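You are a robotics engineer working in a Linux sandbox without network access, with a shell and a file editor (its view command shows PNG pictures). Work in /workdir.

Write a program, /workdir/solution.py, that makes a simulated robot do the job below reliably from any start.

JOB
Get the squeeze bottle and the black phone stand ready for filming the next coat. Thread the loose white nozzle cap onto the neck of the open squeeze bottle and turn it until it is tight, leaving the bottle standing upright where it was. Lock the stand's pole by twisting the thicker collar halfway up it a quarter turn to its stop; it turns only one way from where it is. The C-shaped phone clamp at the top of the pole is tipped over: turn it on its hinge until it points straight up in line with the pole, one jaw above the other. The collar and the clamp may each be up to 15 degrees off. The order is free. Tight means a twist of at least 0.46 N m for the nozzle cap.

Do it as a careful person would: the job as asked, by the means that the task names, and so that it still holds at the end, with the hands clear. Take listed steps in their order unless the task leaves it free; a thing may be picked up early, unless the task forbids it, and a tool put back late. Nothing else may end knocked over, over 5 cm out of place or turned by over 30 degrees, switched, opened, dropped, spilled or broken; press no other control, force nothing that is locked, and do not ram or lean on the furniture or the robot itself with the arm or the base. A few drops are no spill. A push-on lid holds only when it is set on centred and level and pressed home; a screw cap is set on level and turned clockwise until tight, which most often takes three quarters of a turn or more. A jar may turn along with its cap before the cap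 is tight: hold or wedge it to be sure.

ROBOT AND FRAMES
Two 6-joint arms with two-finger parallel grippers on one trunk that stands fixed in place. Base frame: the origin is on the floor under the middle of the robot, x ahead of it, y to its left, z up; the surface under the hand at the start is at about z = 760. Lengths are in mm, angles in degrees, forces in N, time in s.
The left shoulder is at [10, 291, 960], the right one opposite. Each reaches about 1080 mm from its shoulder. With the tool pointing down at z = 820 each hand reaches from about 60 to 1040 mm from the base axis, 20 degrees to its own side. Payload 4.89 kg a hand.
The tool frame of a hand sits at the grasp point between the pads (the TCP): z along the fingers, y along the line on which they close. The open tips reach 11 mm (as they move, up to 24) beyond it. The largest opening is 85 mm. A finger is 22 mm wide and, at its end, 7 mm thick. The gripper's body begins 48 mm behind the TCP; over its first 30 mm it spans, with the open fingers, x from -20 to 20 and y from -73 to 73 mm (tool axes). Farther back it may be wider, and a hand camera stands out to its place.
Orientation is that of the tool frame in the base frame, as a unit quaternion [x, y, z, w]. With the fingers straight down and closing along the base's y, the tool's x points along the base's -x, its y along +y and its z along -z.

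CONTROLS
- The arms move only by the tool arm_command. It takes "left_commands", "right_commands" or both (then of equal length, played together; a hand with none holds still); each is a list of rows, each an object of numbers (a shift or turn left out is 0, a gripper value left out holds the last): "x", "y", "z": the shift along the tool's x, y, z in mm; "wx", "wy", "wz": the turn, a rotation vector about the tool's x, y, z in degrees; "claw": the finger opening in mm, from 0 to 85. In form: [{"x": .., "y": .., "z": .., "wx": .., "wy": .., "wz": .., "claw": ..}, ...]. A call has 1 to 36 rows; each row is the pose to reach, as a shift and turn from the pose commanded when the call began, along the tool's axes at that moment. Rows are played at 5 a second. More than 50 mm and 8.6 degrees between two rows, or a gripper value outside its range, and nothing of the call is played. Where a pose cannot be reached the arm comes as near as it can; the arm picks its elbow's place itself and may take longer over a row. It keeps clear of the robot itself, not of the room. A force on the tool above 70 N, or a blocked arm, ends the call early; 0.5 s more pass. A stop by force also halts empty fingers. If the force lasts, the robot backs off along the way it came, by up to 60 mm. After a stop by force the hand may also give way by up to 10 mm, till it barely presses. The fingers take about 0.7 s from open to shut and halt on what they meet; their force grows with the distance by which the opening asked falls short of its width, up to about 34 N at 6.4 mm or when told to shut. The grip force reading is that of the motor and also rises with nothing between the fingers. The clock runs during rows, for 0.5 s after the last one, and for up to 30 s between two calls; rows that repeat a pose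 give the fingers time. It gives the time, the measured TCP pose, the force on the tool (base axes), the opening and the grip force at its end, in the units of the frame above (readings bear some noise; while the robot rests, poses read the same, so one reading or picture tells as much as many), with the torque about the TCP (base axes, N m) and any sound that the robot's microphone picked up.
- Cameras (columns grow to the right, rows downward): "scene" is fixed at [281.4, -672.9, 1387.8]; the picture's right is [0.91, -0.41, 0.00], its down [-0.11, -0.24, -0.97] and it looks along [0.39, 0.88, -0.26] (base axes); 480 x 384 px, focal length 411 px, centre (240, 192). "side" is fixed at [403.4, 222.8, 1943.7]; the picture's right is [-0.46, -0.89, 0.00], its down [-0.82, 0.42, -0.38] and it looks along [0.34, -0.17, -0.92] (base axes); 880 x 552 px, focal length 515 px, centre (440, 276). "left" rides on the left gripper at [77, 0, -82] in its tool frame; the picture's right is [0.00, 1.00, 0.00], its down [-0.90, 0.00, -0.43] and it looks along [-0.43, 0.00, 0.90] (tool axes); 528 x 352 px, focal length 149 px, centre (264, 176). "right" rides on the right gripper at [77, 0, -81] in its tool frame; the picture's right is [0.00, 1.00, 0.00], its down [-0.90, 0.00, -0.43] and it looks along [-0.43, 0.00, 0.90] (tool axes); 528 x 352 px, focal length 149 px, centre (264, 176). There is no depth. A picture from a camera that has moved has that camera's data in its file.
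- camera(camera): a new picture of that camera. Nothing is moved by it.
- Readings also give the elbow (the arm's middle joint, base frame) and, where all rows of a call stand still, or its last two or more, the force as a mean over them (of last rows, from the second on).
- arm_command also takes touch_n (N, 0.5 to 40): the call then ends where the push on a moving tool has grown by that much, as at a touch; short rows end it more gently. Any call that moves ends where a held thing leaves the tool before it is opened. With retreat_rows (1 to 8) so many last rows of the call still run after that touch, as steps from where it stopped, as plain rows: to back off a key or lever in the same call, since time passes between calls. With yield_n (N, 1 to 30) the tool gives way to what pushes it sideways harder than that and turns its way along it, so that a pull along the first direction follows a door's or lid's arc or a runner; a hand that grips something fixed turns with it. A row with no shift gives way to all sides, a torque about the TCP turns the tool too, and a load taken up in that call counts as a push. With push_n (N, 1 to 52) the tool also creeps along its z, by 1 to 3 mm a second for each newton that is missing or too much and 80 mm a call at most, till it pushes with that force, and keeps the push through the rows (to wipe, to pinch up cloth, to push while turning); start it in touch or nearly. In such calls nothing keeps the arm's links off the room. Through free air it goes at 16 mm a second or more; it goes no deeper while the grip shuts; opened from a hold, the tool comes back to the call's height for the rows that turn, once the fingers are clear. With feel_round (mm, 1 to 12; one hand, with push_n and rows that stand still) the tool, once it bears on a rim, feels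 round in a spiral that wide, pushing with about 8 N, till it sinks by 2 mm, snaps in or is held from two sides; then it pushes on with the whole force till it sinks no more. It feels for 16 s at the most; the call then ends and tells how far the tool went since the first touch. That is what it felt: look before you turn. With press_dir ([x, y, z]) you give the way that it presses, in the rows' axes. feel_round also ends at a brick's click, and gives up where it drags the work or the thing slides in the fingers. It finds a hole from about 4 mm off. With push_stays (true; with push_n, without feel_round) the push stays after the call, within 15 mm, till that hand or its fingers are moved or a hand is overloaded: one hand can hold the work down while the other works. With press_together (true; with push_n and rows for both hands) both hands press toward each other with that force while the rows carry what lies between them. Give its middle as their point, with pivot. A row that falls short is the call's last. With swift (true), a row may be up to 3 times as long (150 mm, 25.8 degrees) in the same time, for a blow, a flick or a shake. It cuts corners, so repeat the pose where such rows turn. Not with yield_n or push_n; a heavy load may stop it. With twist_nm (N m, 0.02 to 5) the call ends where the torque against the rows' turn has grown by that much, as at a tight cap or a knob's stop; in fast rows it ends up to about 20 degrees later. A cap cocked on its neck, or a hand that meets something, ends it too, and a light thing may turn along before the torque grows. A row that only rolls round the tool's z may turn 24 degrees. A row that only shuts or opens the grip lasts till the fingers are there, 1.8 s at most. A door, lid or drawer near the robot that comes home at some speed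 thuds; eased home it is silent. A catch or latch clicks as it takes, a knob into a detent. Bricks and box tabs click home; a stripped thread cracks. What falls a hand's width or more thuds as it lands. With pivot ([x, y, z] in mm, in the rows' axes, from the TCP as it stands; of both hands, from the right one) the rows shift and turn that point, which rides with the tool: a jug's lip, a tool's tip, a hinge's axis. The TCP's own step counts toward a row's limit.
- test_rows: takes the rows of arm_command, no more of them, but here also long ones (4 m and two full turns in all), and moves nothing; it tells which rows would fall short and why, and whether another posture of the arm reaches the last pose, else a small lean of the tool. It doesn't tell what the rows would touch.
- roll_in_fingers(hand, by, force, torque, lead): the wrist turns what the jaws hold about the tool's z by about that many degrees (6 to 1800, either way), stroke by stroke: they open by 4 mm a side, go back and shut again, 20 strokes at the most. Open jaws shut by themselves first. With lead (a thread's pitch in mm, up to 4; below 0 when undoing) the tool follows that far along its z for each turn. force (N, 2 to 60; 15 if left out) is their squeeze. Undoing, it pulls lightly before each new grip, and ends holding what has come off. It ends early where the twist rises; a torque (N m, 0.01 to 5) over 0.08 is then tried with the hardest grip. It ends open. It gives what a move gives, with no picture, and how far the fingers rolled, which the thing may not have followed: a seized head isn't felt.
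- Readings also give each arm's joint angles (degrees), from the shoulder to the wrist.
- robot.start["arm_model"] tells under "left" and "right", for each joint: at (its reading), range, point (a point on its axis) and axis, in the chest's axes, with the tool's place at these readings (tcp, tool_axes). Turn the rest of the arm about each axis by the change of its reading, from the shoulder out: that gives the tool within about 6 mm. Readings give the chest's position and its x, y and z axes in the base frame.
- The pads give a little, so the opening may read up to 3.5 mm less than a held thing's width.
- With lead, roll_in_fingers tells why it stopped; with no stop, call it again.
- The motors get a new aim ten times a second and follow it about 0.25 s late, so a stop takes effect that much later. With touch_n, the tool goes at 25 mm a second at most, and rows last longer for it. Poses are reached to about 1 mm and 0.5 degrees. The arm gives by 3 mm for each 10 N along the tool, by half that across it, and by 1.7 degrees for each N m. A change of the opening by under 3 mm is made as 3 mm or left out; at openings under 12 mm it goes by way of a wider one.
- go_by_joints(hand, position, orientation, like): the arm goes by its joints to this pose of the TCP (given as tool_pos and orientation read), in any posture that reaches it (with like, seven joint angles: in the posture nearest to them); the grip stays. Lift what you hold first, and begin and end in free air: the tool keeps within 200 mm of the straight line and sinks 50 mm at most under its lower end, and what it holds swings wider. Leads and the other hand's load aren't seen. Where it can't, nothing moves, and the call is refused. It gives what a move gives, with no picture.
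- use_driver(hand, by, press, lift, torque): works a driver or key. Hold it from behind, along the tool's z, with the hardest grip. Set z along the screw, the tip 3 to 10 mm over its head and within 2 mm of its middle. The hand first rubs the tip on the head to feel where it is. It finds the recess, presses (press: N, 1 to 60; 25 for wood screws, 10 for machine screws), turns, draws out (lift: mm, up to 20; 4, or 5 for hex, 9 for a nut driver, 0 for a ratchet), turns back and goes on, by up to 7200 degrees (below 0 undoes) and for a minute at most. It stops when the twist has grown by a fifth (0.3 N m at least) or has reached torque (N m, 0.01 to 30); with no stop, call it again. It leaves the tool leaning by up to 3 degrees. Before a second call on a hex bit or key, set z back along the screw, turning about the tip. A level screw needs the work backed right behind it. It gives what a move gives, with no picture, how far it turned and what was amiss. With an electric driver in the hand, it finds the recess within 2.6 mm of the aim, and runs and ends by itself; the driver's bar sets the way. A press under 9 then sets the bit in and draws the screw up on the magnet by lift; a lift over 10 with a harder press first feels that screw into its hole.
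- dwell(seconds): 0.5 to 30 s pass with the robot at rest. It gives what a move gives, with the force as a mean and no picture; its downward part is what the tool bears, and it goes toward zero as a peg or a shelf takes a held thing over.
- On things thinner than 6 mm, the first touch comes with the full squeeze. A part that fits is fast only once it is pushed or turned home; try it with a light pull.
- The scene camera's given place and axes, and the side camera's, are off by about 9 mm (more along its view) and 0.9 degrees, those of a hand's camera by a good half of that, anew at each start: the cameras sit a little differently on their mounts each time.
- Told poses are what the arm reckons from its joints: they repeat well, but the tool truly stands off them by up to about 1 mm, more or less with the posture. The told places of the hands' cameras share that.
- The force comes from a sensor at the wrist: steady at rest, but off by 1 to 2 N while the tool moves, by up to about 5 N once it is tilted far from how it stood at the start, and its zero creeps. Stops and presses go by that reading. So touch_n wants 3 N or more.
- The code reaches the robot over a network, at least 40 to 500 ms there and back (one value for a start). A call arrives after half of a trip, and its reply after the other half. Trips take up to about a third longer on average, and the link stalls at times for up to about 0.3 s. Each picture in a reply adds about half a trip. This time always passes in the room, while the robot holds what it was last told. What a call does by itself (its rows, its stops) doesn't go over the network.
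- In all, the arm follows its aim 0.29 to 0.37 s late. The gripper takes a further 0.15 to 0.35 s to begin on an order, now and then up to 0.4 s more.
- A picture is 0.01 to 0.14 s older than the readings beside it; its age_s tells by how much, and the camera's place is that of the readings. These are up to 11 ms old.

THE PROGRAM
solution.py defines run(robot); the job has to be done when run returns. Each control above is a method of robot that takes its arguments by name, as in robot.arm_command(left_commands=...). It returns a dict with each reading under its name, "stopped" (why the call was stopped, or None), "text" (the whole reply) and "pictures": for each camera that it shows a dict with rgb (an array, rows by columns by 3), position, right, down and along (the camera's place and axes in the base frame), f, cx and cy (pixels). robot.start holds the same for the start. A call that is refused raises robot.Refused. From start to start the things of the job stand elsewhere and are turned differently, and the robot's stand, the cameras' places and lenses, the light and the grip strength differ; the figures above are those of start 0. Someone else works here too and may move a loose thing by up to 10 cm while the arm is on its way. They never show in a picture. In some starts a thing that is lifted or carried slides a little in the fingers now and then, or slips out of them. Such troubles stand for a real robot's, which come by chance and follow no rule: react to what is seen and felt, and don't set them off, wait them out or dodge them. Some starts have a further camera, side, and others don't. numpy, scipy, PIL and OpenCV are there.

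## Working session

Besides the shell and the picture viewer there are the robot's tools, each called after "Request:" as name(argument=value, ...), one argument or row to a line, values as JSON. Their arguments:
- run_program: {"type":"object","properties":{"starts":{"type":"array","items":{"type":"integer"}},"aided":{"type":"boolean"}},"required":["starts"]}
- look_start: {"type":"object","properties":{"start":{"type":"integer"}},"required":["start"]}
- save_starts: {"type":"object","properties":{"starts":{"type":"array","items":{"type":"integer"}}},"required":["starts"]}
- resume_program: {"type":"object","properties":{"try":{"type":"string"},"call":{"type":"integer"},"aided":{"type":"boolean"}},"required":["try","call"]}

Start 0 reads:
time: 0.0
left_tool_pos: [351.5, 164.2, 1340.3]
left_orientation: [0.0, 1.0, 0.0, 0.0]
left_force: [0.0, 0.0, 0.0]
left_wrist_torque: [0.0, 0.0, 0.0]
left_gripper_width: 85.2
left_grip_force: 0.2
left_joint angles: [21.0, -9.6, 0.0, 68.4, 58.7, 90.0, 21.0]
left_elbow: [-9.2, 438.8, 1378.9]
right_tool_pos: [361.3, -141.5, 1340.0]
right_orientation: [0.001, 1.0, 0.0, -0.001]
right_force: [0.0, 0.0, 0.0]
right_wrist_torque: [0.0, 0.0, 0.0]
right_gripper_width: 85.2
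right_grip_force: 0.0
right_joint angles: [23.7, -6.6, 0.0, 65.9, 59.2, 90.0, 23.8]
right_elbow: [13.0, -433.1, 1381.9]
chest position: [-0.0, 0.0, 960.0]
chest axes: [[1.0, -0.0002, 0.0], [0.0002, 1.0, 0.0], [0.0, 0.0, 1.0]]
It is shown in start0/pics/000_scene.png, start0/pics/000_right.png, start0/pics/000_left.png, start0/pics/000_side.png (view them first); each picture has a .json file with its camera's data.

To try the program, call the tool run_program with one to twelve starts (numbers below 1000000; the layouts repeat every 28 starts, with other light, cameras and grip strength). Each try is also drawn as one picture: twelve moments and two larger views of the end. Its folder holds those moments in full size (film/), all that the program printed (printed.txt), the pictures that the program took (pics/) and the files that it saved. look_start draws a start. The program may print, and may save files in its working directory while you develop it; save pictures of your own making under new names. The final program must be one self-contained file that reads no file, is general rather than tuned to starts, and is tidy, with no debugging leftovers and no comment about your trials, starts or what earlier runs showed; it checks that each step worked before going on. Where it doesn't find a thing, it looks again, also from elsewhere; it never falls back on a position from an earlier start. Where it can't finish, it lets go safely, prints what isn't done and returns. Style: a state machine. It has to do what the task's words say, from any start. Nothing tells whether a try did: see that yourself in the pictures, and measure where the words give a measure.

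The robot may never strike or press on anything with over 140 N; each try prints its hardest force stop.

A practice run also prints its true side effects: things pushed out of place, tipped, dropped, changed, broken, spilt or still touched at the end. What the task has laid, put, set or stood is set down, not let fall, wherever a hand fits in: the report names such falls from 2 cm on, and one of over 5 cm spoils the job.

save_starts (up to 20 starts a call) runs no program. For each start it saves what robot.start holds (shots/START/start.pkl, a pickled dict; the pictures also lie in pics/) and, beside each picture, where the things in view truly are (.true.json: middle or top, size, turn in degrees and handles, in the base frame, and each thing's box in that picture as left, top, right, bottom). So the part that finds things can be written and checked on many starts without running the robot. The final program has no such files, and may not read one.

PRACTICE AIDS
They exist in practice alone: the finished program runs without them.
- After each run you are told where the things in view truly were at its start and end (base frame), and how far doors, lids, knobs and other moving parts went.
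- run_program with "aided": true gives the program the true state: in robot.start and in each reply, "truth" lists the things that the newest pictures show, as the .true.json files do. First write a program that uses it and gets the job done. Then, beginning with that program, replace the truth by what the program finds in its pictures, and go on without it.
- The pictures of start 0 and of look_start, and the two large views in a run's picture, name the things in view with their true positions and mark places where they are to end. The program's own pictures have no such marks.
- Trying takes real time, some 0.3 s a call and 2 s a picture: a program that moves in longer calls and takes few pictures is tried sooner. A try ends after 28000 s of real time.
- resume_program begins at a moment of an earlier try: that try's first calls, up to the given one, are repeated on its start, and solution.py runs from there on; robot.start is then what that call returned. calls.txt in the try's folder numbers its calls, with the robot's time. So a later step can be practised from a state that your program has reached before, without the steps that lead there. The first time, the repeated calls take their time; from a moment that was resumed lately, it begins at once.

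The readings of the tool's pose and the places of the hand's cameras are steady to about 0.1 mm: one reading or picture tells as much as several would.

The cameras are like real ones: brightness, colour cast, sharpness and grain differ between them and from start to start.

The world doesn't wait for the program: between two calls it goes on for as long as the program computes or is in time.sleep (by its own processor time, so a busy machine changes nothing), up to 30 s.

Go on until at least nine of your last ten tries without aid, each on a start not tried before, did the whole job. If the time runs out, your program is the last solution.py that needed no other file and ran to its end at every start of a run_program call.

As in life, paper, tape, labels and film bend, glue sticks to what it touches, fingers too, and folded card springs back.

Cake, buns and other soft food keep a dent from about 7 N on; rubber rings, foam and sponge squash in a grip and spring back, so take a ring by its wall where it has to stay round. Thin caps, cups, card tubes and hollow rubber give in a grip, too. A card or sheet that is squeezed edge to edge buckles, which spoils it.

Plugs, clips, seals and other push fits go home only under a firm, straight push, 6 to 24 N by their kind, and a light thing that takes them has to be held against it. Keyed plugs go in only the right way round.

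```bash
cd /workdir; ls -laR . | head -50; for f in start0/pics/*.json; do echo $f; cat $f; echo; done; nproc; free -g; python3 -V
```

```text
.:
total 16
drwxr-xr-x  4 agent agent 4096 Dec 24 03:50 .
drwxr-xr-x 22 root  root  4096 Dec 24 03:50 ..
drwxr-xr-x  2 agent agent 4096 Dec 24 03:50 pics
drwxr-xr-x  3 agent agent 4096 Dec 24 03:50 start0

./pics:
total 8
drwxr-xr-x 2 agent agent 4096 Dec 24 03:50 .
drwxr-xr-x 4 agent agent 4096 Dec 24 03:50 ..

./start0:
total 12
drwxr-xr-x 3 agent agent 4096 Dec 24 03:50 .
drwxr-xr-x 4 agent agent 4096 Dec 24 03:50 ..
drwxr-xr-x 2 agent agent 4096 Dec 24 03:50 pics

./start0/pics:
total 1464
drwxr-xr-x 2 agent agent   4096 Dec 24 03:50 .
drwxr-xr-x 3 agent agent   4096 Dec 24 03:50 ..
-rw-r--r-- 1 agent agent    193 Jan  1  1970 000_left.json
-rw-r--r-- 1 agent agent 232753 Jan  1  1970 000_left.png
-rw-r--r-- 1 agent agent    196 Jan  1  1970 000_right.json
-rw-r--r-- 1 agent agent 284612 Jan  1  1970 000_right.png
-rw-r--r-- 1 agent agent    197 Jan  1  1970 000_scene.json
-rw-r--r-- 1 agent agent 251075 Jan  1  1970 000_scene.png
-rw-r--r-- 1 agent agent    197 Jan  1  1970 000_side.json
-rw-r--r-- 1 agent agent 699433 Jan  1  1970 000_side.png
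start0/pics/000_left.json
{"position": [274.9, 164.6, 1421.8], "right": [0.0004, 1.0, -0.001], "down": [0.9027, 0.0001, 0.4303], "along": [0.4303, -0.0011, -0.9027], "f": 149.2, "cx": 264.0, "cy": 176.0, "age_s": 0.034}
start0/pics/000_right.json
{"position": [284.0, -141.9, 1422.9], "right": [0.0012, 1.0, -0.0019], "down": [0.9031, -0.0002, 0.4295], "along": [0.4295, -0.0022, -0.9031], "f": 149.2, "cx": 264.0, "cy": 176.0, "age_s": 0.035}
start0/pics/000_scene.json
{"position": [281.4, -672.9, 1387.8], "right": [0.9131, -0.4077, 0.0], "down": [-0.1052, -0.2356, -0.9661], "along": [0.3939, 0.8822, -0.2581], "f": 410.6, "cx": 240.0, "cy": 192.0, "age_s": 0.038}
start0/pics/000_side.json
{"position": [403.4, 222.8, 1943.7], "right": [-0.4568, -0.8896, 0.0], "down": [-0.8226, 0.4224, -0.3806], "along": [0.3386, -0.1738, -0.9247], "f": 515.1, "cx": 440.0, "cy": 276.0, "age_s": 0.024}
2
               total        used        free      shared  buff/cache   available
Mem:               3           0           3           0           0           3
Swap:              0           0           0
Python 3.13.15
```

View /workdir/start0/pics/000_scene.png

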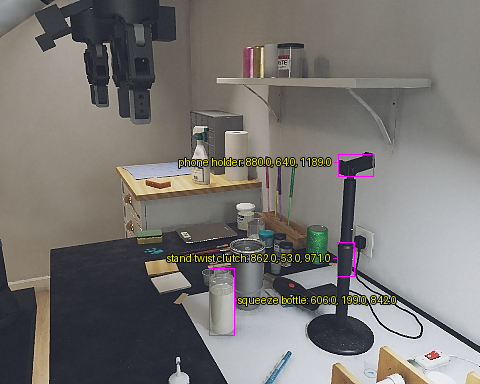

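View /workdir/start0/pics/000_side.png

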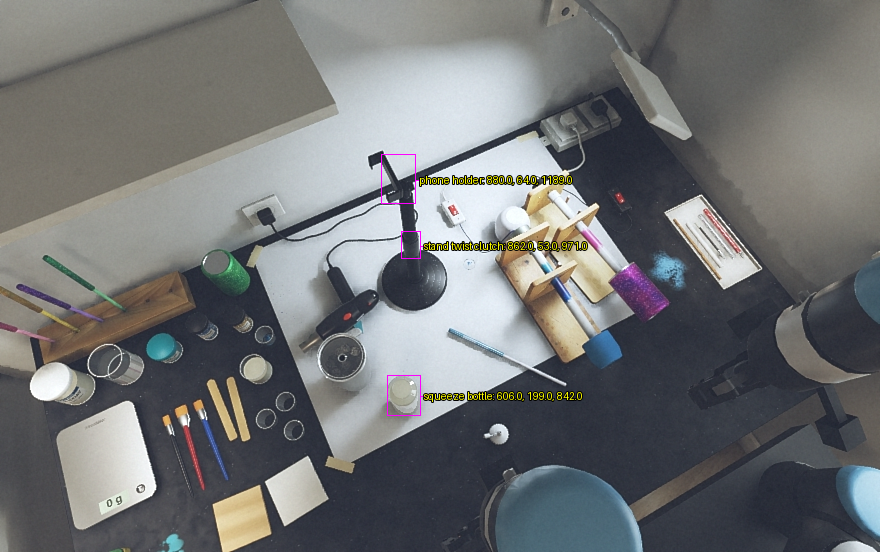

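View /workdir/start0/pics/000_left.png

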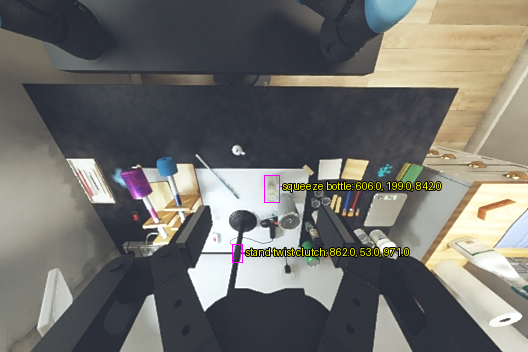

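View /workdir/start0/pics/000_right.png

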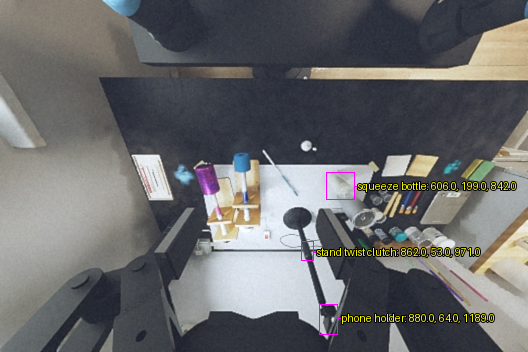

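Request:
save_starts(
  starts=[0,1,2,3,4,5,6,7,8,9,10,11,12,13,14,15,16,17,18,19],
)

```text
shots/0: start.pkl, pics/000_scene.true.json, pics/000_right.true.json, pics/000_left.true.json, pics/000_side.true.json
shots/1: start.pkl, pics/000_scene.true.json, pics/000_right.true.json, pics/000_left.true.json, pics/000_side.true.json
shots/2: start.pkl, pics/000_scene.true.json, pics/000_right.true.json, pics/000_left.true.json, pics/000_side.true.json
shots/3: start.pkl, pics/000_scene.true.json, pics/000_right.true.json, pics/000_left.true.json, pics/000_side.true.json
shots/4: start.pkl, pics/000_scene.true.json, pics/000_right.true.json, pics/000_left.true.json, pics/000_side.true.json
shots/5: start.pkl, pics/000_scene.true.json, pics/000_right.true.json, pics/000_left.true.json, pics/000_side.true.json
shots/6: start.pkl, pics/000_scene.true.json, pics/000_right.true.json, pics/000_left.true.json, pics/000_side.true.json
shots/7: start.pkl, pics/000_scene.true.json, pics/000_right.true.json, pics/000_left.true.json, pics/000_side.true.json
shots/8: start.pkl, pics/000_scene.true.json, pics/000_right.true.json, pics/000_left.true.json, pics/000_side.true.json
shots/9: start.pkl, pics/000_scene.true.json, pics/000_right.true.json, pics/000_left.true.json, pics/000_side.true.json
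shots/10: start.pkl, pics/000_scene.true.json, pics/000_right.true.json, pics/000_left.true.json, pics/000_side.true.json
shots/11: start.pkl, pics/000_scene.true.json, pics/000_right.true.json, pics/000_left.true.json, pics/000_side.true.json
shots/12: start.pkl, pics/000_scene.true.json, pics/000_right.true.json, pics/000_left.true.json, pics/000_side.true.json
shots/13: start.pkl, pics/000_scene.true.json, pics/000_right.true.json, pics/000_left.true.json, pics/000_side.true.json
shots/14: start.pkl, pics/000_scene.true.json, pics/000_right.true.json, pics/000_left.true.json, pics/000_side.true.json
shots/15: start.pkl, pics/000_scene.true.json, pics/000_right.true.json, pics/000_left.true.json, pics/000_side.true.json
shots/16: start.pkl, pics/000_scene.true.json, pics/000_right.true.json, pics/000_left.true.json, pics/000_side.true.json
shots/17: start.pkl, pics/000_scene.true.json, pics/000_right.true.json, pics/000_left.true.json, pics/000_side.true.json
shots/18: start.pkl, pics/000_scene.true.json, pics/000_right.true.json, pics/000_left.true.json, pics/000_side.true.json
shots/19: start.pkl, pics/000_scene.true.json, pics/000_right.true.json, pics/000_left.true.json, pics/000_side.true.json
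```

Request:
save_starts(
  starts=[20,21,22,23,24,25,26,27,28,29,30,31,32,33,34,35,36,37,38,39],
)

```text
shots/20: start.pkl, pics/000_scene.true.json, pics/000_right.true.json, pics/000_left.true.json, pics/000_side.true.json
shots/21: start.pkl, pics/000_scene.true.json, pics/000_right.true.json, pics/000_left.true.json, pics/000_side.true.json
shots/22: start.pkl, pics/000_scene.true.json, pics/000_right.true.json, pics/000_left.true.json, pics/000_side.true.json
shots/23: start.pkl, pics/000_scene.true.json, pics/000_right.true.json, pics/000_left.true.json, pics/000_side.true.json
shots/24: start.pkl, pics/000_scene.true.json, pics/000_right.true.json, pics/000_left.true.json, pics/000_side.true.json
shots/25: start.pkl, pics/000_scene.true.json, pics/000_right.true.json, pics/000_left.true.json, pics/000_side.true.json
shots/26: start.pkl, pics/000_scene.true.json, pics/000_right.true.json, pics/000_left.true.json, pics/000_side.true.json
shots/27: start.pkl, pics/000_scene.true.json, pics/000_right.true.json, pics/000_left.true.json, pics/000_side.true.json
shots/28: start.pkl, pics/000_scene.true.json, pics/000_right.true.json, pics/000_left.true.json, pics/000_side.true.json
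shots/29: start.pkl, pics/000_scene.true.json, pics/000_right.true.json, pics/000_left.true.json, pics/000_side.true.json
shots/30: start.pkl, pics/000_scene.true.json, pics/000_right.true.json, pics/000_left.true.json, pics/000_side.true.json
shots/31: start.pkl, pics/000_scene.true.json, pics/000_right.true.json, pics/000_left.true.json, pics/000_side.true.json
shots/32: start.pkl, pics/000_scene.true.json, pics/000_right.true.json, pics/000_left.true.json, pics/000_side.true.json
shots/33: start.pkl, pics/000_scene.true.json, pics/000_right.true.json, pics/000_left.true.json, pics/000_side.true.json
shots/34: start.pkl, pics/000_scene.true.json, pics/000_right.true.json, pics/000_left.true.json, pics/000_side.true.json
shots/35: start.pkl, pics/000_scene.true.json, pics/000_right.true.json, pics/000_left.true.json, pics/000_side.true.json
shots/36: start.pkl, pics/000_scene.true.json, pics/000_right.true.json, pics/000_left.true.json, pics/000_side.true.json
shots/37: start.pkl, pics/000_scene.true.json, pics/000_right.true.json, pics/000_left.true.json, pics/000_side.true.json
shots/38: start.pkl, pics/000_scene.true.json, pics/000_right.true.json, pics/000_left.true.json, pics/000_side.true.json
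shots/39: start.pkl, pics/000_scene.true.json, pics/000_right.true.json, pics/000_left.true.json, pics/000_side.true.json
```

```bash
cd /workdir; ls shots/0 shots/0/pics; for f in shots/0/pics/*.true.json; do echo $f; cat $f; echo; done; python3 -c "
import pickle,pprint
d=pickle.load(open('shots/0/start.pkl','rb'))
for k,v in d.items():
    if k=='pictures':
        for c,p in v.items(): print(c,{a:(b if a!='rgb' else b.shape) for a,b in p.items()})
    else: print(k,':');pprint.pprint(v,width=200)
"
```

```text
shots/0:
pics
start.pkl

shots/0/pics:
000_left.json
000_left.png
000_left.true.json
000_right.json
000_right.png
000_right.true.json
000_scene.json
000_scene.png
000_scene.true.json
000_side.json
000_side.png
000_side.true.json
shots/0/pics/000_left.true.json
{"time_s": 0.0, "things": [{"name": "squeeze bottle", "centre": [606.0, 199.0, 842.0], "size": [61.0, 61.0, 162.0], "yaw": -114.0, "tilt": 0, "foot_top_z": [761.0, 923.0], "box": [264, 175, 279, 202]}, {"name": "stand twist clutch", "centre": [862.0, 53.0, 971.0], "handles": [[862.0, 53.0, 971.0]], "moves": "turns", "axis": [-0.01, 0.0, 1.0], "pivot": [862.0, 53.0, 971.0], "now": 90.0, "shut_open": [0.0, 90.0], "box": [232, 244, 242, 262]}, {"name": "phone holder", "centre": [880.0, 64.0, 1189.0], "handles": [[903.0, 63.0, 1193.0]], "moves": "turns", "axis": [0.0, 1.0, 0.0], "pivot": [859.0, 53.0, 1186.0], "now": 80.0, "shut_open": [0.0, 80.0]}]}
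shots/0/pics/000_right.true.json
{"time_s": 0.0, "things": [{"name": "squeeze bottle", "centre": [606.0, 199.0, 842.0], "size": [61.0, 61.0, 162.0], "yaw": -114.0, "tilt": 0, "foot_top_z": [761.0, 923.0], "box": [326, 172, 354, 199]}, {"name": "stand twist clutch", "centre": [862.0, 53.0, 971.0], "handles": [[862.0, 53.0, 971.0]], "moves": "turns", "axis": [-0.01, 0.0, 1.0], "pivot": [862.0, 53.0, 971.0], "now": 90.0, "shut_open": [0.0, 90.0], "box": [301, 241, 313, 260]}, {"name": "phone holder", "centre": [880.0, 64.0, 1189.0], "handles": [[903.0, 63.0, 1193.0]], "moves": "turns", "axis": [0.0, 1.0, 0.0], "pivot": [859.0, 53.0, 1186.0], "now": 80.0, "shut_open": [0.0, 80.0], "box": [319, 304, 337, 334]}]}
shots/0/pics/000_scene.true.json
{"time_s": 0.0, "things": [{"name": "squeeze bottle", "centre": [606.0, 199.0, 842.0], "size": [61.0, 61.0, 162.0], "yaw": -114.0, "tilt": 0, "foot_top_z": [761.0, 923.0], "box": [209, 268, 234, 335]}, {"name": "stand twist clutch", "centre": [862.0, 53.0, 971.0], "handles": [[862.0, 53.0, 971.0]], "moves": "turns", "axis": [-0.01, 0.0, 1.0], "pivot": [862.0, 53.0, 971.0], "now": 90.0, "shut_open": [0.0, 90.0], "box": [337, 242, 354, 276]}, {"name": "phone holder", "centre": [880.0, 64.0, 1189.0], "handles": [[903.0, 63.0, 1193.0]], "moves": "turns", "axis": [0.0, 1.0, 0.0], "pivot": [859.0, 53.0, 1186.0], "now": 80.0, "shut_open": [0.0, 80.0], "box": [338, 154, 373, 176]}]}
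shots/0/pics/000_side.true.json
{"time_s": 0.0, "things": [{"name": "squeeze bottle", "centre": [606.0, 199.0, 842.0], "size": [61.0, 61.0, 162.0], "yaw": -114.0, "tilt": 0, "foot_top_z": [761.0, 923.0], "box": [387, 375, 420, 415]}, {"name": "stand twist clutch", "centre": [862.0, 53.0, 971.0], "handles": [[862.0, 53.0, 971.0]], "moves": "turns", "axis": [-0.01, 0.0, 1.0], "pivot": [862.0, 53.0, 971.0], "now": 90.0, "shut_open": [0.0, 90.0], "box": [401, 231, 420, 258]}, {"name": "phone holder", "centre": [880.0, 64.0, 1189.0], "handles": [[903.0, 63.0, 1193.0]], "moves": "turns", "axis": [0.0, 1.0, 0.0], "pivot": [859.0, 53.0, 1186.0], "now": 80.0, "shut_open": [0.0, 80.0], "box": [381, 154, 415, 203]}]}
stopped :
None
text :
('time: 0.0\n'
 'left_tool_pos: [351.5, 164.2, 1340.3]\n'
 'left_orientation: [0.0, 1.0, 0.0, 0.0]\n'
 'left_force: [0.0, 0.0, 0.0]\n'
 'left_wrist_torque: [0.0, 0.0, 0.0]\n'
 'left_gripper_width: 85.2\n'
 'left_grip_force: 0.2\n'
 'left_joint angles: [21.0, -9.6, 0.0, 68.4, 58.7, 90.0, 21.0]\n'
 'left_elbow: [-9.2, 438.8, 1378.9]\n'
 'right_tool_pos: [361.3, -141.5, 1340.0]\n'
 'right_orientation: [0.001, 1.0, 0.0, -0.001]\n'
 'right_force: [0.0, 0.0, 0.0]\n'
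 'right_wrist_torque: [0.0, 0.0, 0.0]\n'
 'right_gripper_width: 85.2\n'
 'right_grip_force: 0.0\n'
 'right_joint angles: [23.7, -6.6, 0.0, 65.9, 59.2, 90.0, 23.8]\n'
 'right_elbow: [13.0, -433.1, 1381.9]\n'
 'chest position: [-0.0, 0.0, 960.0]\n'
 'chest axes: [[1.0, -0.0002, 0.0], [0.0002, 1.0, 0.0], [0.0, 0.0, 1.0]]')
time :
0.0
left_tool_pos :
[351.5, 164.2, 1340.3]
left_orientation :
[0.0, 1.0, 0.0, 0.0]
left_force :
[0.0, 0.0, 0.0]
left_wrist_torque :
[0.0, 0.0, 0.0]
left_gripper_width :
85.2
left_grip_force :
0.2
left_joint angles :
[21.0, -9.6, 0.0, 68.4, 58.7, 90.0, 21.0]
left_elbow :
[-9.2, 438.8, 1378.9]
right_tool_pos :
[361.3, -141.5, 1340.0]
right_orientation :
[0.001, 1.0, 0.0, -0.001]
right_force :
[0.0, 0.0, 0.0]
right_wrist_torque :
[0.0, 0.0, 0.0]
right_gripper_width :
85.2
right_grip_force :
0.0
right_joint angles :
[23.7, -6.6, 0.0, 65.9, 59.2, 90.0, 23.8]
right_elbow :
[13.0, -433.1, 1381.9]
chest position :
[-0.0, 0.0, 960.0]
chest axes :
[[1.0, -0.0002, 0.0], [0.0002, 1.0, 0.0], [0.0, 0.0, 1.0]]
scene {'position': array([ 281.4, -672.9, 1387.8]), 'right': array([ 0.9131, -0.4077,  0.    ]), 'down': array([-0.1052, -0.2356, -0.9661]), 'along': array([ 0.3939,  0.8822, -0.2581]), 'f': 410.6, 'cx': 240.0, 'cy': 192.0, 'age_s': 0.038, 'rgb': (384, 480, 3)}
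right {'position': array([ 284. , -141.9, 1422.9]), 'right': array([ 0.0012,  1.    , -0.0019]), 'down': array([ 9.031e-01, -2.000e-04,  4.295e-01]), 'along': array([ 0.4295, -0.0022, -0.9031]), 'f': 149.2, 'cx': 264.0, 'cy': 176.0, 'age_s': 0.035, 'rgb': (352, 528, 3)}
left {'position': array([ 274.9,  164.6, 1421.8]), 'right': array([ 4.e-04,  1.e+00, -1.e-03]), 'down': array([9.027e-01, 1.000e-04, 4.303e-01]), 'along': array([ 0.4303, -0.0011, -0.9027]), 'f': 149.2, 'cx': 264.0, 'cy': 176.0, 'age_s': 0.034, 'rgb': (352, 528, 3)}
side {'position': array([ 403.4,  222.8, 1943.7]), 'right': array([-0.4568, -0.8896,  0.    ]), 'down': array([-0.8226,  0.4224, -0.3806]), 'along': array([ 0.3386, -0.1738, -0.9247]), 'f': 515.1, 'cx': 440.0, 'cy': 276.0, 'age_s': 0.024, 'rgb': (552, 880, 3)}
arm_model :
{'left': {'at': [21.05, -9.65, 0.0, 68.4, 58.73, 90.0, 21.03],
          'axis': [[0.0, 0.0, -1.0], [0.3591, 0.9333, 0.0], [0.0, 0.0, 0.0], [0.3591, 0.9333, 0.0], [-0.3591, -0.9333, 0.0], [0.9333, -0.3591, -0.0003], [0.0003, -0.0001, 1.0]],
          'point': [[60.0, 420.0, 0.0], [10.4, 291.2, 0.0], [10.4, 291.2, 0.0], [-9.0, 439.0, 419.0], [303.8, 318.7, 622.4], [258.2, 200.2, 622.4], [351.5, 164.3, 522.3]],
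          'range': [[-170.0, 170.0], [-95.0, 112.0], [0.0, 0.0], [2.0, 164.0], [-66.0, 273.0], [-170.0, 170.0], [-175.0, 175.0]],
          'slides': [False, False, False, False, False, False, False],
          'tcp': [351.4, 164.3, 380.3],
          'tool_axes': [[-1.0, 0.0003, 0.0003], [0.0003, 1.0, 0.0001], [-0.0003, 0.0001, -1.0]]},
 'right': {'at': [23.71, -6.58, 0.0, 65.88, 59.22, 90.01, 23.76],
           'axis': [[0.0, 0.0, 1.0], [-0.4021, 0.9156, 0.0], [0.0, 0.0, 0.0], [-0.4021, 0.9156, 0.0], [0.4021, -0.9156, 0.0], [-0.9156, -0.4021, 0.0014], [-0.0012, -0.0008, -1.0]],
           'point': [[60.0, -420.0, 0.0], [4.5, -293.6, 0.0], [4.5, -293.6, 0.0], [12.6, -433.2, 422.2], [321.2, -297.6, 622.3], [270.2, -181.4, 622.3], [361.6, -141.2, 522.2]],
           'range': [[-170.0, 170.0], [-95.0, 112.0], [0.0, 0.0], [2.0, 164.0], [-66.0, 273.0], [-170.0, 170.0], [-175.0, 175.0]],
           'slides': [False, False, False, False, False, False, False],
           'tcp': [361.4, -141.3, 380.1],
           'tool_axes': [[-1.0, 0.001, 0.0012], [0.001, 1.0, -0.0008], [-0.0012, -0.0008, -1.0]]}}
```

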